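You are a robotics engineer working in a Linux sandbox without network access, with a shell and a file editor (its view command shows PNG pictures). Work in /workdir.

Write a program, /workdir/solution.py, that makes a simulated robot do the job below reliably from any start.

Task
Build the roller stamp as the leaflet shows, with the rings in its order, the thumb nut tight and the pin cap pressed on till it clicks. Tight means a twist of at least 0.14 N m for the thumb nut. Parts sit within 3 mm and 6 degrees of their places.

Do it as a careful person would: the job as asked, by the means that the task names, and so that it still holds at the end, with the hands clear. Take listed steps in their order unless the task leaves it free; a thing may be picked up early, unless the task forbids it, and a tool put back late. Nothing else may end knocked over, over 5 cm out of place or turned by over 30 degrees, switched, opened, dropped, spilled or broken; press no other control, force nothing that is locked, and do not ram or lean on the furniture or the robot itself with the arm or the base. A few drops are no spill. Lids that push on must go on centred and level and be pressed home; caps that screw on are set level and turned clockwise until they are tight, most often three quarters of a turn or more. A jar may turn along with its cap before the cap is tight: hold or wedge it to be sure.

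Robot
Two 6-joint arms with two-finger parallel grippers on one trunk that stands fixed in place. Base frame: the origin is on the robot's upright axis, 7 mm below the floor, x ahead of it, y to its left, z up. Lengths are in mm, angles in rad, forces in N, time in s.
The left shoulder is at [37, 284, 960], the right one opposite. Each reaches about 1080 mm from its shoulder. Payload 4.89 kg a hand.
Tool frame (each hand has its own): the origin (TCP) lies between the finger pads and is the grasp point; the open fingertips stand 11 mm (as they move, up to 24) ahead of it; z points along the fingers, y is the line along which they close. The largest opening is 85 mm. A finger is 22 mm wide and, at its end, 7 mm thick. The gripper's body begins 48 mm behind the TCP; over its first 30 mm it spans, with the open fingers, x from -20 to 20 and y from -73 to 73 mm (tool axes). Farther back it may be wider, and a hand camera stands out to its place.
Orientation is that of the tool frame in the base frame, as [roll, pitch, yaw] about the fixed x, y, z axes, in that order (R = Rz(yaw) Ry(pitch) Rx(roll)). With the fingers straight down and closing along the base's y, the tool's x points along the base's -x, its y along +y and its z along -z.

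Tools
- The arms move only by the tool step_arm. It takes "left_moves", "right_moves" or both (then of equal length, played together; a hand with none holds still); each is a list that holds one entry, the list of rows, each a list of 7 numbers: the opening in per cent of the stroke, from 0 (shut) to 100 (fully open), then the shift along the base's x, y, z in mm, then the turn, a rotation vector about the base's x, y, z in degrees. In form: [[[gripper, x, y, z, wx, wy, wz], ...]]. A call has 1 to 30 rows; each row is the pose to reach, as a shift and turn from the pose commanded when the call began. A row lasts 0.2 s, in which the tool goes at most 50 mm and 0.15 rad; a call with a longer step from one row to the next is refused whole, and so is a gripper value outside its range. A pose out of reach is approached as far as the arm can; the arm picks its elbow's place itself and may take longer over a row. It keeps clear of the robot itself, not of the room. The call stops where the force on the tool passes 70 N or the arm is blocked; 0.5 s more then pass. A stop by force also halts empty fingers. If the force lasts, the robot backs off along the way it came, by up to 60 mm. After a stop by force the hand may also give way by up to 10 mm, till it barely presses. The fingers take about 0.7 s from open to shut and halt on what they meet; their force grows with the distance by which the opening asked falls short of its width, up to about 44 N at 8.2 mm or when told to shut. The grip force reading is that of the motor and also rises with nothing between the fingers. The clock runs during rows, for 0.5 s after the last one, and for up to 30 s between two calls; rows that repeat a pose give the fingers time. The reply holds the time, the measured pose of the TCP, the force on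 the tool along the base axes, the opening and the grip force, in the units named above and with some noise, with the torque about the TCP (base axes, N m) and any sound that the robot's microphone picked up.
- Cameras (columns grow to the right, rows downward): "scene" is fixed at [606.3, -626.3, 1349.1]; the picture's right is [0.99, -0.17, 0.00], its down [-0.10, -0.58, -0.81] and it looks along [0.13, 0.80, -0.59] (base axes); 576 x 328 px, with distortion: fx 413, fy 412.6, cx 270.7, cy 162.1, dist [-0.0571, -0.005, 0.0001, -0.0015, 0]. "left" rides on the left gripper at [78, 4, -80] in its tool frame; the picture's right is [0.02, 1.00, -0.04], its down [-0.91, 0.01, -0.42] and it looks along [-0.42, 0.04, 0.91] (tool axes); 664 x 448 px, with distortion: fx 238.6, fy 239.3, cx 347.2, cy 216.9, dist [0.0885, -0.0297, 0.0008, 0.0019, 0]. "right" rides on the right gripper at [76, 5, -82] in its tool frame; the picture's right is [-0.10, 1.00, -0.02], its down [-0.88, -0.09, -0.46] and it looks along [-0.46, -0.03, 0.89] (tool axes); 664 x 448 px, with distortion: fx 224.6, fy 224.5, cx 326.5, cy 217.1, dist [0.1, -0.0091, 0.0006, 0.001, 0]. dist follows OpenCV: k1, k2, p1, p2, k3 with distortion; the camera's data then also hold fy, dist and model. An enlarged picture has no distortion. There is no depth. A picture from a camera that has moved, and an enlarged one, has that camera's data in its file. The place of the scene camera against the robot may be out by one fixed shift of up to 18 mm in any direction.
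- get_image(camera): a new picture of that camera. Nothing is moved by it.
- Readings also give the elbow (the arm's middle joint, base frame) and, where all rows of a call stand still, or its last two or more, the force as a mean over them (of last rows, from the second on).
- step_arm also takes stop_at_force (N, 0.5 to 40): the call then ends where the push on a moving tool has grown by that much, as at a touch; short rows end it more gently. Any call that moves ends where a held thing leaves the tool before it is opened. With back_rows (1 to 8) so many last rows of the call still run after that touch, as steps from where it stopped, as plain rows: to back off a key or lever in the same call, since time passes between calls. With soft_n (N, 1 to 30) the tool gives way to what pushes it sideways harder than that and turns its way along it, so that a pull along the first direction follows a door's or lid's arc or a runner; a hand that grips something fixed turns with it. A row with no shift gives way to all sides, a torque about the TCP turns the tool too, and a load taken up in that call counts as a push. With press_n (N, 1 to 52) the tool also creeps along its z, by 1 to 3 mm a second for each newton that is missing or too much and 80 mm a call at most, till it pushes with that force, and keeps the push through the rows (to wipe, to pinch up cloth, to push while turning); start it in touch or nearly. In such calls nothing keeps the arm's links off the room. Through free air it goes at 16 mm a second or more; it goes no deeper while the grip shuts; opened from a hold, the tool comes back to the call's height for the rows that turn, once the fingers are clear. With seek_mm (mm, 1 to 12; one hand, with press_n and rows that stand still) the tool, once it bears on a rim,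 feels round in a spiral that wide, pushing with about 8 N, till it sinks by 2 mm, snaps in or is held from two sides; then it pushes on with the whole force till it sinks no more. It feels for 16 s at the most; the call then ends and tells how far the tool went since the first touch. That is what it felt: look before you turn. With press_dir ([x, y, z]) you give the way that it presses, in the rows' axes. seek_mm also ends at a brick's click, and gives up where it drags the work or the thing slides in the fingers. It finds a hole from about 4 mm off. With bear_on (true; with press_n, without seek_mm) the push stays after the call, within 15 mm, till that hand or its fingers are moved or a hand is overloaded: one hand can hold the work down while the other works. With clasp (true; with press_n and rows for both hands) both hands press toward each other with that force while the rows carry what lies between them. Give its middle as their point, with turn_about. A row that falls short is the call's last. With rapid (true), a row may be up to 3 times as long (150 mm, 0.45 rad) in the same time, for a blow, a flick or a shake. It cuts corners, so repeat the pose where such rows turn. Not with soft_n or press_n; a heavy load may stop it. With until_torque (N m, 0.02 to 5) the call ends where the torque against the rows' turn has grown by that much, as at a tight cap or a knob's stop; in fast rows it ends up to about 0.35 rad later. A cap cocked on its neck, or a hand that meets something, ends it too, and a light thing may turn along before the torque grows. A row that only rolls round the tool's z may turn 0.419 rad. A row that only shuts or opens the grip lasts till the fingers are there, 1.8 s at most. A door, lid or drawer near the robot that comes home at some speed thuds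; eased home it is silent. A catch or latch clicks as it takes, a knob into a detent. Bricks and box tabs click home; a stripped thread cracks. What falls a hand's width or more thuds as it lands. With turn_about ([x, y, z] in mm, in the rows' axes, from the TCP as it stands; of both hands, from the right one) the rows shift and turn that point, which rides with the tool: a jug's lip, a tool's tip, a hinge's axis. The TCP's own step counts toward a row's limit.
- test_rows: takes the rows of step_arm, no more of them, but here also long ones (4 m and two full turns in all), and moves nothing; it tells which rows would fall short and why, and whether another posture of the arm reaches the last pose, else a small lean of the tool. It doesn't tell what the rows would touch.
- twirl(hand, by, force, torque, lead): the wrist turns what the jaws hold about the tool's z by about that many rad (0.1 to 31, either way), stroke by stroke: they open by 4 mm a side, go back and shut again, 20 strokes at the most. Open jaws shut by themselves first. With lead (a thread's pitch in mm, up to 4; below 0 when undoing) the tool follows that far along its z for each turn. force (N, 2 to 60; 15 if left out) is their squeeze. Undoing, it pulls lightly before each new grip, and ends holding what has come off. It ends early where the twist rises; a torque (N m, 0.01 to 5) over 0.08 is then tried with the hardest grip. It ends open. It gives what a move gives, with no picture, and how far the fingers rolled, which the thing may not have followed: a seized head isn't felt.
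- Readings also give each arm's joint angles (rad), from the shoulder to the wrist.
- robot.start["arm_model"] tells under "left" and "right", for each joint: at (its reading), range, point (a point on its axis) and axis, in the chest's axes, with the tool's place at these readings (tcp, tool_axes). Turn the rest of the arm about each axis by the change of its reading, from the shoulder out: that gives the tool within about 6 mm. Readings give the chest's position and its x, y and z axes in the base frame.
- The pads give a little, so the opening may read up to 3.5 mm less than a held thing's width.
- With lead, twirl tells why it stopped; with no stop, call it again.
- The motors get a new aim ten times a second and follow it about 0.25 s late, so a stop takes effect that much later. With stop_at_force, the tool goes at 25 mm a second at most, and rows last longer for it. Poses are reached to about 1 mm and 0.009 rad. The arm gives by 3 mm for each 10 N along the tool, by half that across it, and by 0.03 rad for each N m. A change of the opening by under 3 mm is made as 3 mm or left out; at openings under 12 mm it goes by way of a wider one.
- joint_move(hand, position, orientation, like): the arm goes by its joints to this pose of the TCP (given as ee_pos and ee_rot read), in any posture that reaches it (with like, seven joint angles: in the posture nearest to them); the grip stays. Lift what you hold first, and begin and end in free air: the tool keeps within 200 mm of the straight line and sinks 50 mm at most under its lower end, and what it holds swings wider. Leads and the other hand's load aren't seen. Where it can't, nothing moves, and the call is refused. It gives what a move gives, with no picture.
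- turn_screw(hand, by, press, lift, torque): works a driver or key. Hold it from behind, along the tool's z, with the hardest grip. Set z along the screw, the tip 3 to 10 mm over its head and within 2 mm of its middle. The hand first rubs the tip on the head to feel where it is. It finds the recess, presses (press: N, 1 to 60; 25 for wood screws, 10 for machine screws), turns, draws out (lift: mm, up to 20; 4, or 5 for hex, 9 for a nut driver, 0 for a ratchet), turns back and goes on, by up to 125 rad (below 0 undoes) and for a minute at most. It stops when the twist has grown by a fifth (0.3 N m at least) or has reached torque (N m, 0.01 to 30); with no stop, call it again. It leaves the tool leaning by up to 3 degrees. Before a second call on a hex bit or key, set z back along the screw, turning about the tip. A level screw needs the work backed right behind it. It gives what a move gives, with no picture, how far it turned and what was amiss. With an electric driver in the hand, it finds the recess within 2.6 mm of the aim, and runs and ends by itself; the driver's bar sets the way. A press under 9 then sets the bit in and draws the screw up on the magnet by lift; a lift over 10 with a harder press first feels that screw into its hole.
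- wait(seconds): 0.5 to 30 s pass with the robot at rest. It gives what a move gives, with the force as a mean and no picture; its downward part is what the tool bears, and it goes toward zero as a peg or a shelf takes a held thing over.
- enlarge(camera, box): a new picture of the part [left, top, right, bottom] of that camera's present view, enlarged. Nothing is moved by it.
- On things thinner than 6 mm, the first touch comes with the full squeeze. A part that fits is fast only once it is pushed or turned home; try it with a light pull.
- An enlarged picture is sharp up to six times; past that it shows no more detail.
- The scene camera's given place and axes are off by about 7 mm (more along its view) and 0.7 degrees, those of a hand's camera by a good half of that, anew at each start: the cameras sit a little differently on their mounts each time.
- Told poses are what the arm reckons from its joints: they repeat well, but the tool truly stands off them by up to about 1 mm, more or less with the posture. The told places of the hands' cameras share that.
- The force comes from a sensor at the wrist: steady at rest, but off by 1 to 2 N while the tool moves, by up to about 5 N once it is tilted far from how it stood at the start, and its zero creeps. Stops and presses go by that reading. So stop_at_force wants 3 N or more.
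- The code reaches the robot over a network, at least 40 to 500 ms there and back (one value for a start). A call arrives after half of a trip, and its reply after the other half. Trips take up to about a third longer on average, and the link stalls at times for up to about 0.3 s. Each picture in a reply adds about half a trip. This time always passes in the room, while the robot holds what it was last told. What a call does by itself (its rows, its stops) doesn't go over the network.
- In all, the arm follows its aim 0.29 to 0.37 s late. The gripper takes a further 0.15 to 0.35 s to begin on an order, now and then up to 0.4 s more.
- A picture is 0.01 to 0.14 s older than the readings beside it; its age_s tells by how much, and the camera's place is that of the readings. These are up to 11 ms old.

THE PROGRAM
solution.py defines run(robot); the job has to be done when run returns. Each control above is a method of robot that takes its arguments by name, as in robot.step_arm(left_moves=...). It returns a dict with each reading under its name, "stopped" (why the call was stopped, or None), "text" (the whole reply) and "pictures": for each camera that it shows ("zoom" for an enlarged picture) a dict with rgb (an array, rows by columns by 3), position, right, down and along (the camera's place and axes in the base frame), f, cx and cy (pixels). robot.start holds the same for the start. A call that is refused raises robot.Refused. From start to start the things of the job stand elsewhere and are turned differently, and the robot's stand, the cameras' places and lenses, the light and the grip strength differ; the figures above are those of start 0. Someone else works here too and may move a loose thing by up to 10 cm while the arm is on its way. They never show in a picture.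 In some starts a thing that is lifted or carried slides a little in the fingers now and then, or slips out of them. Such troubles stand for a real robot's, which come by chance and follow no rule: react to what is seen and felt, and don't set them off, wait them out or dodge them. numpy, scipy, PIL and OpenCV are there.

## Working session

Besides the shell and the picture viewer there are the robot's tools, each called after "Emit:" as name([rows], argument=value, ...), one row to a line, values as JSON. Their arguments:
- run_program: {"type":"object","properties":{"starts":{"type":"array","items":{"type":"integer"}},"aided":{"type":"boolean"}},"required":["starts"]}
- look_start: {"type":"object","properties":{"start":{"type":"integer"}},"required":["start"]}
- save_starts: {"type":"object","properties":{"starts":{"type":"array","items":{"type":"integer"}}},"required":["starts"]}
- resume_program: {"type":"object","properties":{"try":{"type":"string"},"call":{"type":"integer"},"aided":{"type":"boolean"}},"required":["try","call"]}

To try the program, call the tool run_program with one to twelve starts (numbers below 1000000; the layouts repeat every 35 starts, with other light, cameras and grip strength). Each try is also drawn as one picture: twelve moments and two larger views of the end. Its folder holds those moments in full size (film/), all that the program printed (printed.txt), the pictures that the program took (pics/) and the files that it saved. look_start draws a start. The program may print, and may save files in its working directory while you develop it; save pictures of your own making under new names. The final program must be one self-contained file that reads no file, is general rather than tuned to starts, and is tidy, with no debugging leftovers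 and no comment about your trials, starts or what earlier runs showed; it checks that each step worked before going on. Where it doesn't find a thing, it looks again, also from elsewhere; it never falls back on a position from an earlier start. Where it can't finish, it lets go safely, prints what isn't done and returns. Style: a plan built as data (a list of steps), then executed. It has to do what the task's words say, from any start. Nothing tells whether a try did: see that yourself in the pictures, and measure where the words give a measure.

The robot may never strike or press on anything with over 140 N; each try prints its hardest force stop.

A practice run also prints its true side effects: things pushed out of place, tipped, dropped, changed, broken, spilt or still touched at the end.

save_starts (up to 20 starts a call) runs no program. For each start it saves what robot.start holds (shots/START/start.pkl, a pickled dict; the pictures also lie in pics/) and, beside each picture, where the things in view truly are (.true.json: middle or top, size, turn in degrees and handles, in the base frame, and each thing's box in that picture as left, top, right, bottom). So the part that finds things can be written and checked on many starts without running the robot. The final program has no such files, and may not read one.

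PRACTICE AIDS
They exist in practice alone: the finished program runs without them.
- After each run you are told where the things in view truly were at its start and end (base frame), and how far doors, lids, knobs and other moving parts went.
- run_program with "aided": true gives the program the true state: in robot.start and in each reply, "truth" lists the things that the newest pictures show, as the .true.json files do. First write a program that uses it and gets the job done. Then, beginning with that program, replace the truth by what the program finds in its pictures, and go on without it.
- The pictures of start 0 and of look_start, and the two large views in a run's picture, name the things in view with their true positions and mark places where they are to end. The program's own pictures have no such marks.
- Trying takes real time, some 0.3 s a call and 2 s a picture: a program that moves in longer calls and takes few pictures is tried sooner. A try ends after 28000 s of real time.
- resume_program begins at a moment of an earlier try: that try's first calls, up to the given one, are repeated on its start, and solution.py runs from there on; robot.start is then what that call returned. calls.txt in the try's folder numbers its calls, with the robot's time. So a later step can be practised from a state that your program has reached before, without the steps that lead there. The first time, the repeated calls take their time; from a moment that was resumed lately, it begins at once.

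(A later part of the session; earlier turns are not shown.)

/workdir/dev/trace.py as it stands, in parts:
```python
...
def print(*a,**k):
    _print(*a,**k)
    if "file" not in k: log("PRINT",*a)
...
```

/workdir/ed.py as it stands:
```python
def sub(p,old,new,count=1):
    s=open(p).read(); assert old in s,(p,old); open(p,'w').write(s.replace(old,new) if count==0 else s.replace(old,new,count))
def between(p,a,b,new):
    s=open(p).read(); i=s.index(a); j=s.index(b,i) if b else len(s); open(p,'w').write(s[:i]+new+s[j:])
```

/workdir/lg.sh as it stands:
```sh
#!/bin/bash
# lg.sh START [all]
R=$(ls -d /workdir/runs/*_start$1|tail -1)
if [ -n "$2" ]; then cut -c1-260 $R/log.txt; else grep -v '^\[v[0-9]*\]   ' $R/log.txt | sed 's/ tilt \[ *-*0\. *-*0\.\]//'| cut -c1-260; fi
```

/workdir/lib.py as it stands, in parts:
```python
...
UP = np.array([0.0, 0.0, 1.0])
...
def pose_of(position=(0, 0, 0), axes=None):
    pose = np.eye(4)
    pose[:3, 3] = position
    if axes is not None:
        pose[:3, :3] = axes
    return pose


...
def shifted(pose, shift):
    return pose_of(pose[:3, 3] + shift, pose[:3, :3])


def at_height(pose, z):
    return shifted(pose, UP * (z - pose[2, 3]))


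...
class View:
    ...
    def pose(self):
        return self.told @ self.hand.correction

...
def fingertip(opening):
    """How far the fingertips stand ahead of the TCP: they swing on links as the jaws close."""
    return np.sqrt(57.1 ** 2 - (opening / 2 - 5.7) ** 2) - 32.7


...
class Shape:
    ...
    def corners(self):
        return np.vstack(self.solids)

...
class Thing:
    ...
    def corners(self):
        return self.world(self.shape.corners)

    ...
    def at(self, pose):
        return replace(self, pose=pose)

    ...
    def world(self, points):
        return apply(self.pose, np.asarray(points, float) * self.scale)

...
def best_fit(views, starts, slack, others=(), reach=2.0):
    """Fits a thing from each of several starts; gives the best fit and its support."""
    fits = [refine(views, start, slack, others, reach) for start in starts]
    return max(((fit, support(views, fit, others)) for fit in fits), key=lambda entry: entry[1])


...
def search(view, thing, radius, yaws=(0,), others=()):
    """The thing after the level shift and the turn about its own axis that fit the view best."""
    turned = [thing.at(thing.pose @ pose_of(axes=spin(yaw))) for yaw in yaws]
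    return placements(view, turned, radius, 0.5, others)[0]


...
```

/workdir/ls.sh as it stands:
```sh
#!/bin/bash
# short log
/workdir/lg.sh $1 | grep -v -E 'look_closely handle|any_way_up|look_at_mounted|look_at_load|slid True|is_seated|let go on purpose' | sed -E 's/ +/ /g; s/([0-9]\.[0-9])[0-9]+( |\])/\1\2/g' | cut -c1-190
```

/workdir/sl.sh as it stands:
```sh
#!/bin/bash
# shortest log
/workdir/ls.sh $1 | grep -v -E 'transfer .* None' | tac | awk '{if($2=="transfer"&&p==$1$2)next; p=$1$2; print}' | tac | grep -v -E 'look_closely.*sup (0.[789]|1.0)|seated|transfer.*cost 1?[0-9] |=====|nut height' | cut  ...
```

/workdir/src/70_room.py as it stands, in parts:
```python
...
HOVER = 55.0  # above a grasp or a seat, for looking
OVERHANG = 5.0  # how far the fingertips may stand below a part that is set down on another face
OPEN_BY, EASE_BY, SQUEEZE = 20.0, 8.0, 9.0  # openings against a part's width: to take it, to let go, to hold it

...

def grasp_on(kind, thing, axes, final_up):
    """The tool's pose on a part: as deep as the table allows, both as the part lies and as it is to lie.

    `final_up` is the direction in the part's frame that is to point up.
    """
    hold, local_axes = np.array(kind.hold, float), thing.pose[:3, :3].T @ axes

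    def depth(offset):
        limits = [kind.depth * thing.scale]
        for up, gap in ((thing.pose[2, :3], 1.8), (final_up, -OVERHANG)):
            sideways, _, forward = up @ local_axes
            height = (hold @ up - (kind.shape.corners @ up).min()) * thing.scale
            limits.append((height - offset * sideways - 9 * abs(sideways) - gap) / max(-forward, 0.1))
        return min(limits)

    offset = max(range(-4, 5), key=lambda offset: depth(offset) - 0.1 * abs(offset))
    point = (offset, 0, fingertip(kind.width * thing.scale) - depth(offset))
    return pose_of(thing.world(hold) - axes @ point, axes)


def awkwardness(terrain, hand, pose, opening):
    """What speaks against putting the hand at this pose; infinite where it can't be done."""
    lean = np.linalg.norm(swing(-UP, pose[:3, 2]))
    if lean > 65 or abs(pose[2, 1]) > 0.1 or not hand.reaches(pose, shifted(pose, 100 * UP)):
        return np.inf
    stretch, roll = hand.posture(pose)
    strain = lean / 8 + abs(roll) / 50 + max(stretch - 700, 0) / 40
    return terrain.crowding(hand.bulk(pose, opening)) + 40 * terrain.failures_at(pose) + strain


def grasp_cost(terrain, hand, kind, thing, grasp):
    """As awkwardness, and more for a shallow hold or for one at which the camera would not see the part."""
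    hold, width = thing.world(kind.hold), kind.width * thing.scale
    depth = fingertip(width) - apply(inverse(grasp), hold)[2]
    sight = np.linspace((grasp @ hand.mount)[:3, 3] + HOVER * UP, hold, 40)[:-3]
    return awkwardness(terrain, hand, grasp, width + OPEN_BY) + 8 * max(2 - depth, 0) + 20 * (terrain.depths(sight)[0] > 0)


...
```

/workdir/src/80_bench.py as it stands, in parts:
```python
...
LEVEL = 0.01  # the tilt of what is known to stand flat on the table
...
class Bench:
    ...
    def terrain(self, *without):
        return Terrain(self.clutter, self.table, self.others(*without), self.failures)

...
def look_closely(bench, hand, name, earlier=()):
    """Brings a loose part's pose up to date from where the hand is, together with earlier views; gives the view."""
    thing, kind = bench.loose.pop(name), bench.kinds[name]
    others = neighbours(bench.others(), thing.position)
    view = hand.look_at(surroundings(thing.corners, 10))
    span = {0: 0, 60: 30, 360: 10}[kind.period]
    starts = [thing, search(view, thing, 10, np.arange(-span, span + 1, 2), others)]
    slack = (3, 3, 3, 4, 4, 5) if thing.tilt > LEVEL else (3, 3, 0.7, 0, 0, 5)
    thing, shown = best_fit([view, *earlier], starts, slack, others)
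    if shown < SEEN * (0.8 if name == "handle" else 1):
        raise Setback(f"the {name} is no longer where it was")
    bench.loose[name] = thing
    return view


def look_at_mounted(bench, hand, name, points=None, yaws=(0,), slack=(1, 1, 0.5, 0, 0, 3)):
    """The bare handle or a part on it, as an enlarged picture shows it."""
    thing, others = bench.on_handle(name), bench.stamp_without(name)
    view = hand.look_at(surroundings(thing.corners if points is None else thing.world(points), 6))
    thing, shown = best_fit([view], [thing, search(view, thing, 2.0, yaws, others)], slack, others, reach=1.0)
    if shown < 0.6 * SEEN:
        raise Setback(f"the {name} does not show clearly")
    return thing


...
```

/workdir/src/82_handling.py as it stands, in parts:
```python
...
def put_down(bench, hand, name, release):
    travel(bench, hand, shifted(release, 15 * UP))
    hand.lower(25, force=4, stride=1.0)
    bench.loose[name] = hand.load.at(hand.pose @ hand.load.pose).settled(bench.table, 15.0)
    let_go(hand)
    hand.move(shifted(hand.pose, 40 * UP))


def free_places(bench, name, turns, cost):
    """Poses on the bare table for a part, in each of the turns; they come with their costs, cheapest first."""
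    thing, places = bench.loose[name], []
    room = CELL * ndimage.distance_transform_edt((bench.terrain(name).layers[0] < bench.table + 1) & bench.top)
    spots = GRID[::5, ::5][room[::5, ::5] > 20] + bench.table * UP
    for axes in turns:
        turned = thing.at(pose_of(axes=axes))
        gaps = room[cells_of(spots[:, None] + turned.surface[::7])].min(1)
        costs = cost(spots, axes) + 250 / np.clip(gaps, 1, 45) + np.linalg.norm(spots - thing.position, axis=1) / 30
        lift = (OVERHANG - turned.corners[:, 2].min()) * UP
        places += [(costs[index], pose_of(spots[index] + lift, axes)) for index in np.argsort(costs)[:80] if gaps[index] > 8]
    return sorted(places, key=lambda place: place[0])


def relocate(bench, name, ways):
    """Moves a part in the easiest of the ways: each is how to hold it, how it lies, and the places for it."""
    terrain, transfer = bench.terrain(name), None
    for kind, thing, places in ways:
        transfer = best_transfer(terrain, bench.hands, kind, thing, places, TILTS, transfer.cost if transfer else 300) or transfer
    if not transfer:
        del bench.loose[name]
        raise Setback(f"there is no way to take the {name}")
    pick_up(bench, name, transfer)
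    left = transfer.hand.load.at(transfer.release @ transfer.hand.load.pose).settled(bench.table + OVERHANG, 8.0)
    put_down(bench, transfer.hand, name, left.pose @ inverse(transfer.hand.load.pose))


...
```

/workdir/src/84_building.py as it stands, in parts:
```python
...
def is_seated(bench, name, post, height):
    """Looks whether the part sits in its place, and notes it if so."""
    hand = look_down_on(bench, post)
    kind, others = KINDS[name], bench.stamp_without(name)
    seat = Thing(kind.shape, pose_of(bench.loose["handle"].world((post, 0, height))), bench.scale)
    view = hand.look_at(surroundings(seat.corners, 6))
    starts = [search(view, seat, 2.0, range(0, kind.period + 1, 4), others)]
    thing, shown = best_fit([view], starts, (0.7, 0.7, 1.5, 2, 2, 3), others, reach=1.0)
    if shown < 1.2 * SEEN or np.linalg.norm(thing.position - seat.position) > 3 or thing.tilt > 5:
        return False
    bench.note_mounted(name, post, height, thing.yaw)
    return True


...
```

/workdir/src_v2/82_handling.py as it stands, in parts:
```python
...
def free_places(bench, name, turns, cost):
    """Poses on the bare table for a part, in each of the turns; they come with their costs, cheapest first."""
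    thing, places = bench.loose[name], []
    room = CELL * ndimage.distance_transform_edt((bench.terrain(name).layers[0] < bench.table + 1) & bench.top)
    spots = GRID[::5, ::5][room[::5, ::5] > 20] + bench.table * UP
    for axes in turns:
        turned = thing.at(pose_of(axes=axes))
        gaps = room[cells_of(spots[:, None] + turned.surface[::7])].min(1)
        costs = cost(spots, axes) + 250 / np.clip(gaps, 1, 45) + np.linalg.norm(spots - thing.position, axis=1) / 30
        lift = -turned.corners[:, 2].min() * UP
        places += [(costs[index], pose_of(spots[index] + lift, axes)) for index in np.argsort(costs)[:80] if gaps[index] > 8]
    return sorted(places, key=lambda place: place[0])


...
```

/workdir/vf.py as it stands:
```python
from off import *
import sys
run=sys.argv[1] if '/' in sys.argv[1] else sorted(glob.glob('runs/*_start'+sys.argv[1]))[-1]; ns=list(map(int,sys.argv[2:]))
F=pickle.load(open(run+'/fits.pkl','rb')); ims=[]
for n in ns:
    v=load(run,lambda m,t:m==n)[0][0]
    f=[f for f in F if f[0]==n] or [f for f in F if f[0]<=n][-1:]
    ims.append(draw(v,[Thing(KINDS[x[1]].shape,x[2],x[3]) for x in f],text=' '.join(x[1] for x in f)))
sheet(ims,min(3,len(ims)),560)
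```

```bash
cd /workdir && ./sl.sh 17; ./sl.sh 21; ./lg.sh 17 all | grep -B7 'PRINT.*fell short' | cut -c1-220
```

```text
[v12] stock: table 743.9 scale 1.0 true 1.0 missing set()
[v14] transfer handle ('right', '[776.3 -35.5 771.9] yaw -104.9', '[ 730.7 -150.8 775.9] yaw 100.0 tilt [0. 0.]', 'w26 cost 20 awk 1.2 1.8')
[v22] PRINT Setback in the step 'put the hub on the axle': the left hand fell short.
[v32] inspect hub spot [729. 126. 771.9] score 0.7 middle [725.9 126.5 769.6] tilt 0.0 foot 744.1 TRUE [726. 127.] z [743.0, 795.0] yaw 155.0
[v51] DROP red ring 2
[v61] inspect red ring spot [732. 9. 759.9] score 0.8 middle [737.9 7.7 749.8 ] tilt 0.0 foot 743.9 TRUE [739. 7.] z [743.0, 755.0] yaw 119.0
[v87] DROP side disc 0
[v97] inspect side disc spot [762. -18. 759.9] score 0.9 middle [763.4 -18.5 748.2 ] tilt 0.0 foot 744.2 TRUE [764. -19.] z [743.0, 752.0] yaw 84.0 tilt 180
[v104] PRINT Setback in the step 'put the side disc on the axle': the side disc does not sit in its place.
[v111] DROP thumb nut 0
[v121] inspect thumb nut spot [759. -81. 753.9] score 0.6 middle [760.6 -81.7 756.3 ] tilt 157.6 foot 744.3 TRUE [761. -82.] z [741.0, 769.0] yaw -40.0 tilt 159
[v121] transfer thumb nut ('right', '[764.9 -80.2 771.9] yaw -162.1 tilt [-18.6 -6.0]', '[ 811.6 -135.6 776.4] yaw 146.4 tilt [-16.3 10.8]', 'w25 cost 65 awk 9.1 4.6')
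[v123] transfer thumb nut ('right', '[ 806.8 -131.2 769.8] yaw 132.0 tilt [ 6.6 -7.3]', '[ 812.0 -156.6 771.1] yaw 118.2 tilt [-21.1 46.1]', 'w25 cost 21 awk 2.5 10.0')
[v125] transfer thumb nut ('right', '[ 802.5 -137.1 777.0] yaw 115.7', '[ 800.9 -150.2 781.9] yaw -177.9 tilt [0. 0.]', 'w25 cost 98 awk 1.5 0.2')
[v126] look_closely thumb nut [ 806.8 -143.9 762.4] yaw 120.0 tilt [-24.0 46.4] up -0.4 sup 0.3 TRUE [ 804. -146.] z [739.0, 776.0] yaw -153.0 tilt 90
[v126] PRINT Setback in the step 'set the thumb nut on the thread': the thumb nut is no longer where it was.
[v136] inspect thumb nut spot [ 804. -147. 753.9] score 0.5 middle [ 804.1 -145.9 757.4] tilt 90.5 foot 743.7 TRUE [ 804. -146.] z [739.0, 776.0] yaw -153.0 tilt 90
[v136] transfer thumb nut ('right', '[ 798.9 -135.6 773.5 ] yaw 116.8 tilt [ 12.9 -25.5]', '[ 809.3 -166.1 767.6] yaw 87.8 tilt [ 1.8 49.8]', 'w25 cost 30 awk 9.9 9.2')
[v150] DROP ink roller 0
[v160] inspect ink roller spot [705. 27. 765.9] score 0.7 middle [706.1 26.7 757.0] tilt 89.5 foot 744.1 TRUE [706. 26.] z [741.0, 772.0] yaw -177.0 tilt 90
[v160] transfer ink roller ('left', '[705.3 45.6 771.3] yaw -87.6 tilt [ 1.2 -28.6]', '[692.1 36.0 794.3] yaw 154.8 tilt [ 44.7 -21. ]', 'w24 cost 25 awk 5.8 7.5')
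[v169] TUMBLE pin cap side
[v169] transfer pin cap ('left', '[920.9 -32.2 770.0] yaw 135.6 tilt [ 26.3 -25.7]', '[697.7 28.1 767.4] yaw -150.0 tilt [-38.0 -21.9]', 'w15 cost 30 awk 6.4 8.5')
[v171] TUMBLE pin cap down
[v171] transfer pin cap ('left', '[667.9 10.7 770.1] yaw 29.8 tilt [43.0 24.6]', '[663.1 21.8 772.2] yaw 149.9 tilt [ 24.5 -14.2]', 'w15 cost 30 awk 10.1 3.9')
[v181] inspect pin cap spot [675. 15. 753.9] score 0.5 middle [675.4 15.0 752.0] tilt 179.7 foot 744.5 TRUE [675. 14.] z [748.0, 763.0] yaw -19.0 tilt 180
[v181] transfer pin cap ('left', '[664.9 15.8 770.8] yaw 175.8 tilt [36.7 -2.7 ]', '[684.8 20.5 767.4] yaw -150.3 tilt [-38.1 -21.7]', 'w15 cost 20 awk 5.4 8.3')
[v183] transfer pin cap ('right', '[659.8 6.0 775.1] yaw -150.3 tilt [31.9 18.2]', '[665.9 30.7 766.5 ] yaw -60.1 tilt [ 21.8 -37.9]', 'w15 cost 24 awk 5.1 7.7')
[v185] look_closely pin cap [674.8 15.1 752.1] yaw 121.4 tilt [-48.9 -29.8 ] up 0.0 sup 0.6 TRUE [670. 11.] z [742.0, 761.0] yaw -60.0 tilt 90
[v190] DROP pin cap 0
[v200] inspect pin cap spot [708. -24. 753.9] score 0.5 middle [708.0 -22.2 751.9] tilt 178.4 foot 744.3 TRUE [708. -23.] z [743.0, 758.0] yaw -62.0 tilt 180
[v200] transfer pin cap ('left', '[707.4 -19.2 772.0] yaw 101.2 tilt [ 3.8 -19.2]', '[702.5 16.0 776.6] yaw 149.7 tilt [16.3 -8.4]', 'w15 cost 63 awk 8.7 2.5')
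[v202] transfer pin cap ('right', '[699.1 27.0 768.0] yaw -60.2 tilt [ 21.8 -38.1]', '[667.9 25.5 771.0] yaw -29.6 tilt [-31.3 17.8]', 'w15 cost 25 awk 8.0 8.4')
[v204] transfer pin cap ('left', '[642.5 40.7 772.2] yaw 150.2 tilt [ 31.9 -18.3]', '[669.1 45.9 766.3] yaw -119.7 tilt [-21.9 -38.4]', 'w15 cost 23 awk 5.2 7.4')
[v211] DROP pin cap 1
[v221] inspect pin cap spot [735. 24. 753.9] score 0.6 middle [733.8 23.4 751.8] tilt 179.5 foot 744.3 TRUE [734. 23.] z [743.0, 758.0] yaw 56.0 tilt 180
[v221] transfer pin cap ('left', '[725.5 29.7 770.5] yaw 142.5 tilt [ 29.2 -22.4 ]', '[699.7 20.5 767.5] yaw -150.1 tilt [-37.8 -21.7]', 'w15 cost 22 awk 5.3 8.6')
[v223] transfer pin cap ('left', '[670.5 4.0 770.6] yaw 29.9 tilt [43.0 24.7]', '[677.7 22.0 771.5] yaw 150.1 tilt [ 26.2 -15.1 ]', 'w15 cost 28 awk 13.2 4.1')
[v236] PRINT The roller stamp is built, with its rings in the order blue, red, yellow, green.
[v12] stock: table 750.7 scale 0.9 true 0.9 missing set()
[v17] transfer hub ('left', '[936.2 259.0 799.4 ] yaw 171.4 tilt [ 9.8 -1.4]', '[747.1 240. 803.5] yaw 180.0 tilt [ 9.9 -0. ]', 'w18 cost 21 awk 2.4 1.3')
[v24] DROP hub 1
[v34] inspect hub spot [750. 111. 772.7] score 0.8 middle [764.8 111.8 764.5 ] tilt 105.3 foot 750.6 TRUE [765. 111.] z [732.0, 795.0] yaw -65.0 tilt 105
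[v34] transfer hub ('left', '[773.0 111.8 778.9] yaw 171.9', '[753.5 165.0 784.0] yaw -38.3 tilt [ 0. -0.]', 'w18 cost 52 awk 0.1 3.0')
[v36] transfer hub ('left', '[742.3 174.0 772.0] yaw -38.3 tilt [ 38.9 -30.7]', '[753.7 171.5 797.5] yaw 150.1 tilt [ 36.8 -21.2]', 'w18 cost 43 awk 23.3 6.4')
[v57] DROP red ring 1
[v67] inspect red ring spot [687. 126. 796.7] score 0.8 middle [691.3 121.9 804.5] tilt 26.1 foot 789.7 TRUE [691. 122.] z [788.0, 820.0] yaw -90.0 tilt 27
[v67] transfer red ring ('left', '[691.2 128.7 823.0] yaw 90.6 tilt [ 0.1 -19.6 ]', '[767.0 180.4 780.6 ] yaw -179.5 tilt [-6.0 -1.2]', 'w48 cost 20 awk 4.1 0.9')
[v71] look_closely red ring [764.2 179.7 751.1] yaw 120.4 sup 0.6 TRUE [765. 179.] z [750.0, 761.0] yaw 0.0
[v76] transfer yellow ring ('left', '[955.6 135.8 776.4] yaw -155.0 tilt [17.7 8.2]', '[822.0 195.5 780.9] yaw 170.0 tilt [19.3 -3.4]', 'w48 cost 24 awk 5.1 2.6')
[v97] DROP side disc 0
[v107] inspect side disc spot [747. 72. 760.7] score 0.8 middle [748.2 74.9 754.5] tilt 0.0 foot 751.0 TRUE [748. 75.] z [750.0, 758.0] yaw -120.0 tilt 180
[v119] DROP thumb nut 2
[v129] inspect thumb nut spot [753. 108. 760.7] score 0.7 middle [754.7 109.5 757.7] tilt 178.2 foot 750.7 TRUE [755. 109.] z [750.0, 763.0] yaw -144.0 tilt 180
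[v129] transfer thumb nut ('left', '[760.0 115.7 777.9 ] yaw 49.4 tilt [-18.6 -21.7]', '[756.9 27.0 775.5] yaw -119.9 tilt [-25.1 -43.7]', 'w25 cost 43 awk 11.4 9.6')
[v131] transfer thumb nut ('left', '[737.5 -7.5 773.2] yaw 60.3 tilt [24.5 43.1]', '[742.5 19.3 781.5] yaw 150.0 tilt [ 22.2 -12.8]', 'w25 cost 24 awk 9.7 3.5')
[v147] DROP ink roller 2
[v157] inspect ink roller spot [714. 39. 766.7] score 0.7 middle [715.9 41.7 762.2] tilt 89.3 foot 750.5 TRUE [716. 41.] z [747.0, 776.0] yaw -175.0 tilt 90
[v157] transfer ink roller ('right', '[717.8 18.1 772.8] yaw 94.6 tilt [-3.9 49.4]', '[756.1 54.8 803.2] yaw -149.8 tilt [24.2 14.1]', 'w24 cost 26 awk 9.4 3.8')
[v159] transfer ink roller ('left', '[764.3 60.0 801.6] yaw 165.1', '[697.5 83.9 811.4] yaw 105.0 tilt [ 0. -0.]', 'w24 cost 32 awk 0.0 31.5')
[v166] TUMBLE pin cap side
[v166] transfer pin cap ('right', '[827.0 19.4 777.5 ] yaw 176.3 tilt [36.7 -2.3]', '[712.7 -58.1 774.1] yaw 150.0 tilt [-38.0 21.9]', 'w15 cost 26 awk 5.5 8.6')
[v168] TUMBLE pin cap down
[v168] transfer pin cap ('left', '[686.1 -42.3 782.4] yaw 150.1 tilt [ 31.9 -18.3]', '[699.6 -28.3 773.2] yaw -120.0 tilt [-21.9 -38.1]', 'w15 cost 29 awk 5.1 7.5')
[v169] look_closely pin cap [692.4 -46.4 762.4] yaw -55.7 tilt [ 49.3 -29.0] up 0.0 sup 0.4 TRUE [704. -54.] z [750.0, 763.0] yaw -90.0 tilt 180
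[v169] PRINT Setback in the step 'tumble pin cap': the pin cap is no longer where it was.
[v177] inspect pin cap spot [705. -54. 760.7] score 0.5 middle [704.4 -53.6 756.7] tilt 178.0 foot 749.8 TRUE [704. -54.] z [750.0, 763.0] yaw -90.0 tilt 180
[v179] inspect pin cap spot [690. 78. 754.7] score 0.0 middle [690. 78. 754.7] tilt 0.0 foot 748.0 TRUE [704. -54.] z [750.0, 763.0] yaw -90.0 tilt 180
[v181] inspect pin cap spot [681. 93. 760.7] score 0.0 middle [681. 93. 760.7] tilt 0.0 foot 754.0 TRUE [704. -54.] z [750.0, 763.0] yaw -90.0 tilt 180
[v183] inspect pin cap spot [684. 156. 766.7] score 0.4 middle [688.9 152.8 766.4] tilt 80.7 foot 758.3 TRUE [704. -54.] z [750.0, 763.0] yaw -90.0 tilt 180
[v185] inspect pin cap spot [690.9 118.8 819.9] score 0.2 middle [684.7 108.5 820.0] tilt 42.8 foot 810.2 TRUE [704. -54.] z [750.0, 763.0] yaw -90.0 tilt 180
[v187] inspect pin cap spot [690.9 118.8 796.0] score 0.0 middle [690.9 118.8 796.0] tilt 0.0 foot 789.3 TRUE [704. -54.] z [750.0, 763.0] yaw -90.0 tilt 180
[v189] inspect pin cap spot [690.9 118.8 772.1] score 0.0 middle [690.9 118.8 772.1] tilt 0.0 foot 765.4 TRUE [704. -54.] z [750.0, 763.0] yaw -90.0 tilt 180
[v191] inspect pin cap spot [696.7 83.3 819.9] score 0.2 middle [698.1 90.1 820.2] tilt 25.8 foot 811.1 TRUE [704. -54.] z [750.0, 763.0] yaw -90.0 tilt 180
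[v193] inspect pin cap spot [696.7 83.3 796.0] score 0.0 middle [696.7 83.3 796.0] tilt 0.0 foot 789.3 TRUE [704. -54.] z [750.0, 763.0] yaw -90.0 tilt 180
[v195] inspect pin cap spot [696.7 83.3 772.1] score 0.0 middle [696.7 83.3 772.1] tilt 0.0 foot 765.4 TRUE [704. -54.] z [750.0, 763.0] yaw -90.0 tilt 180
[v195] TUMBLE pin cap side
[v195] transfer pin cap ('right', '[711.0 -66.6 774.2] yaw 117.0 tilt [-19.9 39.1]', '[694.0 -60.5 777.3] yaw -178.1 tilt [37.3 1.2]', 'w15 cost 20 awk 7.4 5.4')
[v197] TUMBLE pin cap down
[v197] transfer pin cap ('right', '[704.5 -60.5 781.0] yaw -178.2 tilt [28.6 0.9]', '[714.0 -75.8 773.2] yaw 119.8 tilt [-22.1 38.8]', 'w15 cost 27 awk 4.1 7.4')
[v198] look_closely pin cap [712.5 -61.4 763.2] yaw 90.5 tilt [56.9 3.3] up -0.1 sup 0.5 TRUE [724. -61.] z [750.0, 763.0] yaw -28.0 tilt 180
[v199] look_closely pin cap [714.6 -61.2 761.2] yaw 89.1 tilt [56.9 2.2] up -0.1 sup 0.3 TRUE [724. -61.] z [750.0, 763.0] yaw -28.0 tilt 180
[v199] PRINT Setback in the step 'tumble pin cap': the pin cap is no longer where it was.
[v199] PRINT Not done: tumble pin cap; set the pin cap on the pin; press the pin cap on till it clicks; take the hands away.
[v20] look_closely handle [719.7  -91.33 745.62] yaw 99.8 tilt [ 0. -0.]  sup 0.784  TRUE [720.29 -91.63] z [743.0, 824.0] yaw 100.0
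[v21] look_at_mounted handle [719.48 -91.38 746.24] yaw 99.4 tilt [ 0. -0.]  sup 0.855  TRUE [720.29 -91.63] z [743.0, 824.0] yaw 100.0
[v22] look_at_load hub [748.95 -88.94 842.59] yaw 1.1 tilt [0.32 0.1 ]  sup 0.917 in hand [ 0.25  0.14 51.41] TRUE [750. -89.] z [841.0, 893.0] yaw -180.0 tilt 1
[v22]   #66  l [12.  58.9  4.9  0.   0.  -0.   0. ]  -> [807.6 -85.6 893.7] F [-0.1 -0.4 -0.1] Tz -0.02 w 19.2 
[v22]   #67  l [12.   0.   0.   0.  -0.1 32.2 -0. ]  -> [807.5 -84.4 893.8] F [-0.6 -1.1  0. ] Tz 0.0 w 19.2  left hand out of reach, approached as far as the arm can: row 1 (row 1: joint 3 at its end (1 is at the should
[v22]   #68  l [12.   0.1 -1.2 -0.1 -0.  30.7 -0. ]  -> [806.4 -83.8 894.3] F [ 0.3 -1.1 -0.2] Tz -0.01 w 19.2  left hand out of reach, approached as far as the arm can: row 1 (row 1: joint 3 at its end (1 is at the shou
[v22]   #69  l [12.   1.2 -1.8 -0.6 -0.  30.6 -0. ]  -> [805.4 -83.4 893.3] F [-0.3 -0.7 -0.2] Tz -0.01 w 19.2  left hand out of reach, approached as far as the arm can: row 1 (row 1: joint 3 at its end (1 is at the shou
[v22] PRINT Setback in the step 'put the hub on the axle': the left hand fell short.
```

```bash
cd /workdir && ./lg.sh 21 all | grep -E '^\[v(168|197)\]' | grep '#' | cut -c1-200 | head -32;  ./lg.sh 17 all | grep -E '^\[v10[2-6]\]' | cut -c1-200; python vf.py 17 104 106 126; cp m2.png m1.png;  python vf.py 21 71 169 183; python -c "
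import cv2,numpy as np
cv2.imwrite('m2.png',np.vstack([cv2.imread('m1.png'),cv2.imread('m2.png')]))"
```

```text
[v168]   #615  r [40.4 -0.1  0.7 -0.4  0.  -0.1 -0.8]  -> [827.2  20.2 777.4] F [-1.3  2.   0.8] Tz -0.15 w 34.8 
[v168]   #616  r [6.3 0.  0.  0.  0.  0.  0. ]  -> [827.2  20.2 777.4] F [-1.8  2.3  0.8] Tz -0.17 w 14.4 
[v168]   #617  r [ 6.3  0.   0.  17.  -0.  -0.   0. ]  -> [827.6  20.1 793.5] F [-1.6  2.9  0.2] Tz -0.24 w 14.4 
[v168]   #618  r [   6.3 -114.9  -78.2    0.9   26.9   86.5  -20. ]  -> [712.2 -58.  795.2] F [-0.3 -1.6 -1.5] Tz -0.18 w 14.4 
[v168]   #619  r [ 6.3  0.5 -0.1 -6.1  0.1  0.1 -0.2]  -> [712.3 -57.6 788.8] F [-0.1 -1.5 -1.2] Tz -0.14 w 14.4 
[v168]   #620  r [  6.3   0.    0.  -25.    0.    0.    0. ] {'stop_at_force': 4} -> [712.7 -57.6 774.2] F [-0.3 -2.4 -1. ] Tz -0.24 w 14.4 stopped in row 19 (right hand): the force on the tool change
[v168]   #621  r [26.4  0.   0.   0.   0.   0.   0. ]  -> [712.6 -57.6 774.2] F [-0.6 -1.7 -1.8] Tz -0.19 w 22.8 
[v168]   #622  r [26.4  0.   0.  40.  -0.  -0.  -0. ]  -> [712.1 -57.5 813.7] F [-0.1 -1.8 -1.7] Tz -0.2 w 22.8 
[v168]   #623  l [40.4  0.   0.   0.   0.   0.   0. ]  -> [ 540.2  389.6 1030. ] F [ 0.9  0.8 -0.3] Tz -0.01 w 34.8 
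[v168]   #624  r [26.4  0.   0.  86.3  0.   0.   0. ]  -> [712.8 -58.5 900.1] F [-0.3 -1.3 -1.6] Tz -0.16 w 22.8 
[v168]   #625  r [  26.4 -172.6 -331.5  129.9  -13.2  -48.6   28.4]  -> [ 539.3 -390.1 1030.1] F [-1.1  0.7 -0.4] Tz -0.01 w 22.8 
[v168]   #626  l [  40.4  145.9 -431.9 -166.1  -10.3  -39.4  -28.5]  -> [685.5 -42.9 863.4] F [ 5.6  0.3 -0.9] Tz -0.26 w 34.8 
[v168]   #627  l [ 40.4   0.6   0.6 -25.9  -0.2  -0.2   0.2]  -> [686.9 -41.8 838.2] F [ 4.5  1.4 -1.3] Tz -0.3 w 34.8 
[v197]   #703  r [40.4  0.   0.8 -1.2  0.  -0.1 -0.5]  -> [711.1 -64.9 773.5] F [-2.8 -2.   0.7] Tz -0.22 w 34.1 
[v197]   #704  r [40.4 -0.4  0.1 -1.1  0.1  0.1  0. ]  -> [711.1 -64.9 773.5] F [-1.2 -1.5  2.7] Tz -0.26 w 34.1 
[v197]   #705  r [40.4 -0.4  0.1 -1.1 -0.   0.1  0.1]  -> [711.1 -64.9 773.5] F [-1.7 -1.6  5.6] Tz -0.21 w 34.1 
[v197]   #706  r [6.3 0.  0.  0.  0.  0.  0. ]  -> [711.1 -65.5 773.9] F [-3.2 -3.7  9. ] Tz -0.21 w 14.4 
[v197]   #707  r [ 6.3  0.   0.  18.8 -0.   0.   0. ]  -> [709.6 -64.5 789.1] F [-1.7 -1.4 -2. ] Tz -0.25 w 14.4 
[v197]   #708  r [ 6.3  1.5 -1.   3.6  0.1  0.1  0.1]  -> [711.6 -65.1 792.3] F [-2.  -0.8 -2.3] Tz -0.24 w 14.4 
[v197]   #709  r [  6.3 -17.6   4.5   0.4 -45.9 -82.6  47.8]  -> [693.5 -60.9 793.1] F [-2.1  2.4 -0.6] Tz -0.21 w 14.4 
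[v197]   #710  r [  6.3   0.    0.  -25.    0.    0.    0. ] {'stop_at_force': 4} -> [693.6 -60.8 775.9] F [-2.9  2.5  0.7] Tz -0.22 w 14.4 stopped in row 20 (right hand): the force on the tool change
[v197]   #711  r [26.4  0.   0.   0.   0.   0.   0. ]  -> [693.6 -60.7 775.9] F [-3.1  2.4  0.5] Tz -0.2 w 22.4 
[v197]   #712  r [26.4  0.   0.  40.   0.  -0.  -0. ]  -> [693.5 -60.6 816.1] F [-2.2  2.4 -0.2] Tz -0.21 w 22.4 
[v197]   #713  r [40.4  0.   0.   0.   0.   0.   0. ]  -> [693.5 -60.6 816.2] F [-2.3  2.1 -0.5] Tz -0.19 w 34.5 
[v197]   #714  r [40.4  0.   0.  19.9 -0.  -0.   0. ]  -> [693.7 -60.7 835.9] F [-2.2  1.8 -0.1] Tz -0.16 w 34.5 
[v197]   #715  r [40.4 10.8  0.2  0.2 -0.1 10.8 -0. ]  -> [704.6 -60.5 835.9] F [-2.3  2.  -0.3] Tz -0.12 w 34.5 
[v102] look_at_load side disc [727.71 -63.34 844.16] yaw 59.5 tilt [-0.15 -0.19]  sup 0.861 in hand [-0.11 -0.02 24.45] TRUE [728. -64.] z [843.0, 852.0] yaw 137.0 tilt 180
[v102]   #339  r [ 39.6  -7.5 -27.9   0.   -0.2   0.1   0. ]  -> [719.6 -91.3 868.6] F [0.1 0.2 0. ] Tz -0.01 w 42.9 
[v102]   #340  r [ 39.6   0.5  -0.1 -12.6   0.1  -0.2  -0.5]  -> [720.1 -91.2 855.9] F [-0.1 -0.1  0.3] Tz 0.0 w 42.9 
[v102]   #341  r [39.6  0.   0.   0.   0.   0.   0. ] {'press_n': 6, 'press_dir': [0, 0, -1]} -> [720.3 -91.  829. ] F [-1.5 -1.1  7.4] Tz 0.01 w 42.9 
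[v102] slid True [ 0.24  0.46 -1.76]
[v102]   #342  r [59.9  0.   0.   0.   0.   0.   0. ]  -> [720.3 -91.  829. ] F [0.1 0.  0.7] Tz 0.0 w 51.5 
[v102]   #343  r [59.9  0.   0.  40.7 -0.   0.   0. ]  -> [720.2 -91.2 867. ] F [-0.3 -0.2  0. ] Tz -0.01 w 51.5 
[v102]   #344  r [59.9  0.1  0.2  2.7 -0.   0.   0. ]  -> [720.4 -91.  868.8] F [-0.1  0.1 -0.2] Tz -0.02 w 51.5 
[v102]   #345  r [59.9  7.4 26.6  0.9 -0.1  0.2  0. ]  -> [727.2 -64.6 870.1] F [-0.1 -0.2  0.1] Tz 0.0 w 51.5 
[v102]   #346  r [59.9  0.   0.   0.   0.   0.   0. ]  -> [727.3 -64.8 870. ] F [-0.2 -0.6  0.1] Tz -0.01 w 51.5 
[v103] look_closely handle [720.62 -91.38 746.91] yaw 99.8 tilt [ 0. -0.]  sup 0.682  TRUE [720.29 -91.63] z [743.0, 824.0] yaw 100.0
[v104] is_seated side disc [720.2  -92.4  807.21] yaw -0.0 tilt [-0.66 -2.94]  sup 0.595  TRUE [721. -92.] z [803.0, 812.0] yaw 137.0 tilt 180
[v104] seated False [-0.88  0.55  0.57]
[v104] PRINT Setback in the step 'put the side disc on the axle': the side disc does not sit in its place.
[v104]   #349 wait r  {'seconds': 0.5} -> [727.3 -64.8 870. ] F [ 0.  -0.5 -0.1] Tz -0.01 w 51.5 
[v104]   #350 wait r  {'seconds': 0.5} -> [727.3 -64.8 870. ] F [ 0.  -0.6  0.2] Tz -0.01 w 51.5 
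[v104]   #351  r [59.9  0.   0.  30.   0.   0.   0. ]  -> [727.8 -64.5 900.2] F [-0.4 -0.3  0.2] Tz -0.01 w 51.5 
[v104]   #352  r [  59.9 -187.8 -325.4  129.8   -0.1   -0.3  -74.5]  -> [ 539.7 -390.2 1029.4] F [-0.2  0.3  0.2] Tz 0.0 w 51.5 
[v104]   #353  r [  59.9  208.9  298.7 -159.6   -0.     0.1   -0. ]  -> [748.7 -91.2 869.6] F [-0.4 -0.1  0.3] Tz -0.02 w 51.5 
[v104]   #354  r [59.9  0.   0.   0.   0.   0.   0. ]  -> [748.9 -91.7 869.9] F [-0.6 -0.2  0.4] Tz -0.03 w 51.5 
[v105] look_closely handle [719.94 -90.63 746.32] yaw 99.7 tilt [ 0. -0.]  sup 0.631  TRUE [720.29 -91.63] z [743.0, 824.0] yaw 100.0
[v106] is_seated side disc [719.96 -90.8  805.04] yaw 0.0 tilt [0.44 0.04]  sup 1.0  TRUE [721. -92.] z [803.0, 812.0] yaw 137.0 tilt 180
[v106] seated True [-0.16  0.01 -0.91]
[v106] ===== 9 set the thumb nut on the thread call 356 real 572
[v106] transfer thumb nut ('right', '[ 917.55 -236.09  770.99] yaw 179.6 tilt [0. 0.]', '[719.94 -90.63 849.58] yaw -165.0 tilt [0. 0.]', 'w25 cost 2 awk 1.8 0.0')
[v106]   #357  r [55.6  0.   0.   0.   0.   0.   0. ]  -> [748.9 -91.7 869.9] F [-0.5 -0.2  0.1] Tz -0.02 w 47.7 
[v106]   #358  r [  55.6  168.7 -144.4  -22.2    0.1    0.1   -0.4]  -> [ 916.7 -236.1  848.3] F [-0.3  0.3  0.5] Tz 0.0 w 47.7 
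[v106]   #359  r [ 55.6   0.9   0.  -22.3  -0.   -0.3   0.1]  -> [ 918.6 -235.5  825.8] F [ 0.  -0.1  0.5] Tz 0.0 w 47.7 
```

View /workdir/m2.png

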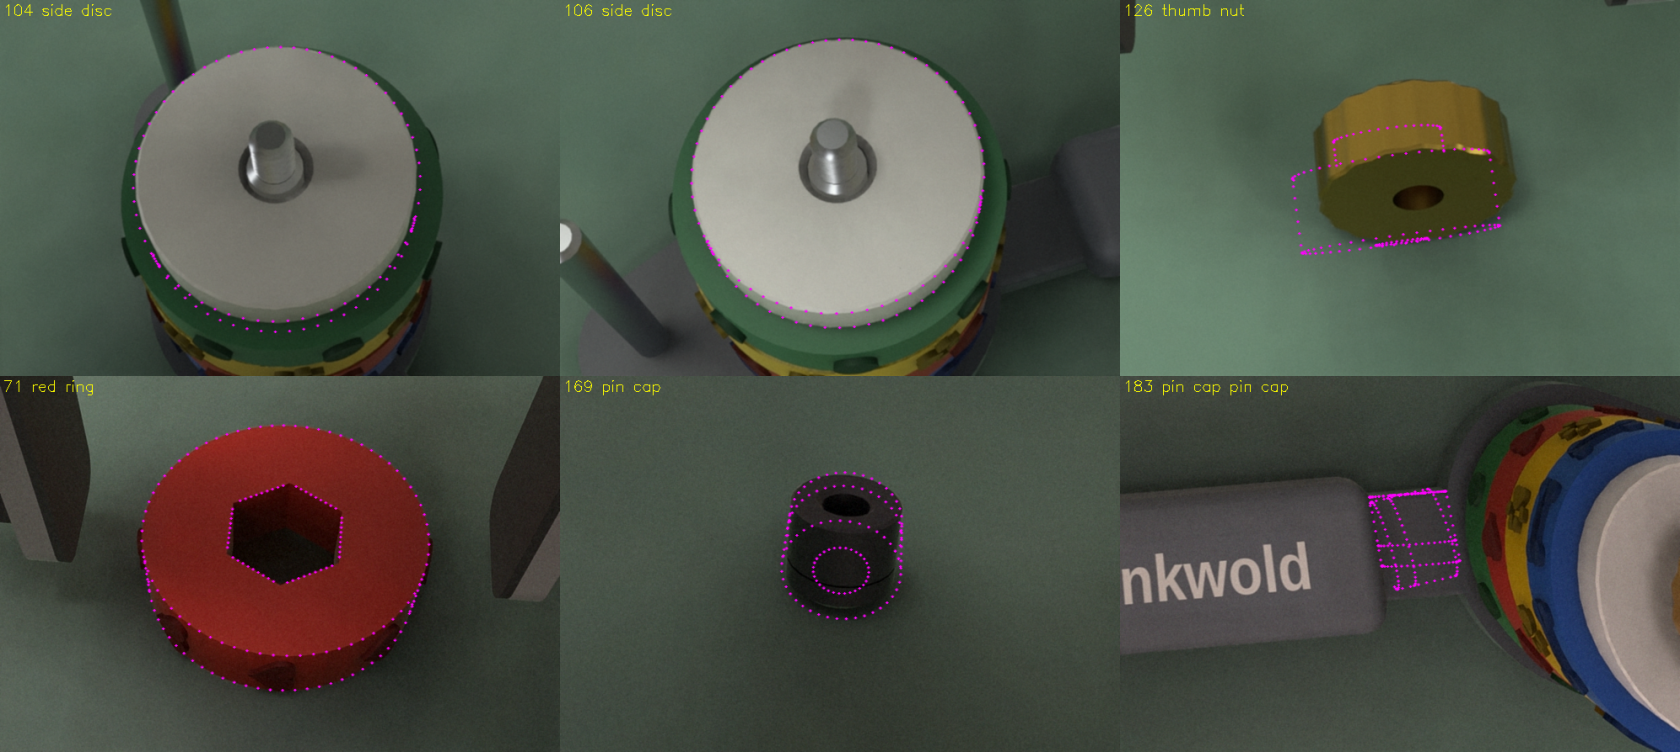

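```bash
cd /workdir && python - <<'E'
from ed import *
sub('src/70_room.py','''OVERHANG = 5.0  # how far the fingertips may stand below a part that is set down on another face
''','''SURE_HOLD = 1.5  # how far the fingertips should at least reach past the point by which a part is held
''')
between('src/70_room.py','def grasp_on','def awkwardness','''def grasp_on(kind, thing, axes, final_up):
    """The tool's pose on a part: deep, but with the fingertips clear of the table as the part lies and as it is to lie.

    `final_up` is the direction in the part's frame that is to point up.
    """
    offsets, depths = np.mgrid[-4:4.1:0.5, kind.depth * thing.scale:-4:-0.25].reshape(2, -1)

    def lack_of_room(up):
        sideways, _, forward = up @ thing.pose[:3, :3].T @ axes
        height = (kind.hold @ up - (kind.shape.corners @ up).min()) * thing.scale
        return np.maximum(1.8 - height + offsets * sideways + 9 * abs(sideways) - depths * forward, 0)

    best = np.argmin(50 * lack_of_room(thing.pose[2, :3]) + lack_of_room(final_up)
                     + 5 * np.maximum(SURE_HOLD - depths, 0) - 0.3 * depths + 0.05 * abs(offsets))
    point = (offsets[best], 0, fingertip(kind.width * thing.scale) - depths[best])
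    return pose_of(thing.world(kind.hold) - axes @ point, axes)


''')
sub('src/70_room.py','''    return awkwardness(terrain, hand, grasp, width + OPEN_BY) + 8 * max(2 - depth, 0) + 20 * (terrain.depths(sight)[0] > 0)
''','''    hidden = terrain.depths(sight)[0] > 0
    return awkwardness(terrain, hand, grasp, width + OPEN_BY) + 15 * max(SURE_HOLD - depth, 0) + 20 * hidden
''')
sub('src/82_handling.py','lift = (OVERHANG - turned.corners[:, 2].min()) * UP','lift = -turned.corners[:, 2].min() * UP')
sub('src/82_handling.py','bench.table + OVERHANG','bench.table')
sub('src/84_building.py','''    starts = [search(view, seat, 2.0, range(0, kind.period + 1, 4), others)]
''','''    starts = [search(view, seat.at(shifted(seat.pose, rise * UP)), 2.0, range(0, kind.period + 1, 4), others)
              for rise in (-2, 0, 2)]
''')
sub('src/80_bench.py','''    thing, shown = best_fit([view], [thing, search(view, thing, 2.0, yaws, others)], slack, others, reach=1.0)
''','''    starts = [search(view, thing.at(shifted(thing.pose, rise * UP)), 2.0, yaws, others) for rise in (-1.5, 0, 1.5)]
    thing, shown = best_fit([view], [thing, *starts], slack, others, reach=1.0)
''')
sub('src/80_bench.py','''    span = {0: 0, 60: 30, 360: 10}[kind.period]
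    starts = [thing, search(view, thing, 10, np.arange(-span, span + 1, 2), others)]
    slack = (3, 3, 3, 4, 4, 5) if thing.tilt > LEVEL else (3, 3, 0.7, 0, 0, 5)
''','''    slack, span = (3, 3, 3, 4, 4, 5), {0: 0, 60: 30, 360: 10}[kind.period]
    if thing.tilt < LEVEL:
        slack, thing = (3, 3, 0.7, 0, 0, 5), thing.at(at_height(thing.pose, bench.table))
    starts = [thing, search(view, thing, 10, np.arange(-span, span + 1, 2), others)]
''')
E
./build.sh; python t_tum.py runs/025_start8/state_3.pkl | cut -c1-60; (python t_plan.py runs/025_start8/state_3.pkl "side disc" "thumb nut" > o1.txt 2>&1 & python t_plan.py runs/025_start8/state_3.pkl "pin cap" "red ring" > o2.txt 2>&1; wait); cat o1.txt o2.txt | python -c "
import sys,re
line=''
for l in sys.stdin:
    if not l.startswith(' '): line=l.split('[')[0]+' z'+l.split(' z ')[-1].strip()
    elif 'awk' in l: line+=' | '+re.search(r'cost \d+ depth \S+ awk \d+ \d+',l).group(0)
    else: print(line,l.strip())
"
```

```text
TUMBLE hub side
     left w 18 cost 28 depth 7.9 awk 5 8 [759. -41. 786.] ya
TUMBLE side disc side
     right w 40 cost 60 depth -0.8 awk 4 9 [ 845. -235.  767
TUMBLE thumb nut side
     right w 25.6 cost 26 depth 4.9 awk 9 7 [ 750. -126.  76
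TUMBLE thumb nut down
     left w 25.6 cost 104 depth 1.7 awk 75 11 [ 715. -117.  
TUMBLE pin cap side
     right w 15 cost 29 depth 1.4 awk 10 9 [735.  60. 762.] 
TUMBLE pin cap down
     right w 15 cost 33 depth 1.4 awk 10 6 [695.  81. 762.] 
side disc  z[-0.76  0.65  0.  ] | cost 29 depth 1.7 awk 6 12 ok 3.7s
side disc  z[ 0.25 -0.97  0.  ] | cost 26 depth 1.7 awk 8 6 ok 6.5s
side disc  z[-0.9  -0.38 -0.22] | cost 37 depth 1.7 awk 5 19 ok 2.7s
side disc  z[-0.  0. -1.] | cost 12 depth 1.7 awk 0 0 ok 25.7s
side disc  z[-0.27  0.96  0.  ] | cost 25 depth 1.7 awk 9 5 ok 6.6s
side disc  z[-0.92 -0.4   0.  ] | cost 27 depth 1.7 awk 9 6 ok 3.8s
side disc  z[-0.76 -0.61 -0.22] | cost 32 depth 1.7 awk 11 9 ok 3.6s
side disc  z[-0.  0. -1.] | cost 12 depth 1.7 awk 0 0 ok 27.8s
thumb nut  z[-0.76 -0.65  0.  ] | cost 36 depth 4.9 awk 15 9 ok 4.0s
thumb nut  z[0.95 0.31 0.  ] | cost 51 depth 4.9 awk 2 1 | cost 31 depth 4.9 awk 9 8 ok 4.1s
thumb nut  z[ 0.17 -0.96 -0.22] | cost 29 depth 3.2 awk 9 8 ok 4.5s
thumb nut  z[-0.  0. -1.] | cost 45 depth 0.2 awk 6 9 | cost 74 depth 4.9 awk 0 1 | cost 30 depth 4.9 awk 9 9 ok 49.7s
thumb nut  z[-0.66  0.75  0.  ] | cost 49 depth 4.9 awk 1 1 | cost 29 depth 4.9 awk 8 9 ok 5.8s
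thumb nut  z[-0.02 -1.    0.  ] | cost 26 depth 3.4 awk 9 4 ok 4.4s
thumb nut  z[-0.9   0.38 -0.22] | cost 49 depth 4.9 awk 1 0 | cost 73 depth 4.9 awk 0 0 | cost 98 depth 4.9 awk 0 0 | cost 122 depth 4.4 awk 99 11 ok 8.9s
thumb nut  z[-0.  0. -1.] | cost 44 depth 0.2 awk 6 9 | cost 74 depth 4.9 awk 0 1 | cost 30 depth 4.9 awk 9 9 ok 49.1s
pin cap  z[-0.76  0.65  0.  ] | cost 28 depth 1.4 awk 10 6 ok 8.1s
pin cap  z[ 0.25 -0.97  0.  ] | cost 40 depth 1.4 awk 6 22 ok 4.6s
pin cap  z[-0.9  -0.38 -0.22] | cost 40 depth 1.4 awk 10 18 ok 4.2s
pin cap  z[-0.  0. -1.] | cost 26 depth 1.4 awk 10 7 | cost 28 depth 1.4 awk 10 6 ok 84.6s
pin cap  z[-0.27  0.96  0.  ] | cost 37 depth 1.4 awk 9 17 ok 6.2s
pin cap  z[-0.92 -0.4   0.  ] | cost 29 depth 1.4 awk 10 6 ok 6.5s
pin cap  z[-0.76 -0.61 -0.22] | cost 44 depth 1.4 awk 13 19 ok 4.8s
pin cap  z[-0.  0. -1.] | cost 26 depth 1.4 awk 10 7 | cost 28 depth 1.4 awk 10 6 ok 84.3s
red ring  z[-0.76 -0.65  0.  ] | cost 25 depth 1.7 awk 6 7 ok 3.7s
red ring  z[0.95 0.31 0.  ] | cost 25 depth 1.7 awk 5 8 ok 2.9s
red ring  z[ 0.17 -0.96 -0.22] | cost 24 depth 1.7 awk 7 5 ok 6.7s
red ring  z[-0.  0. -1.] | cost 12 depth 2.0 awk 0 0 ok 28.7s
red ring  z[-0.66  0.75  0.  ] | cost 26 depth 1.7 awk 9 5 ok 6.7s
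red ring  z[-0.02 -1.    0.  ] | cost 25 depth 1.7 awk 8 5 ok 6.6s
red ring  z[-0.9   0.38 -0.22] | cost 28 depth 1.7 awk 8 7 ok 6.7s
red ring  z[-0.  0. -1.] | cost 12 depth 2.0 awk 0 0 ok 29.6s
```

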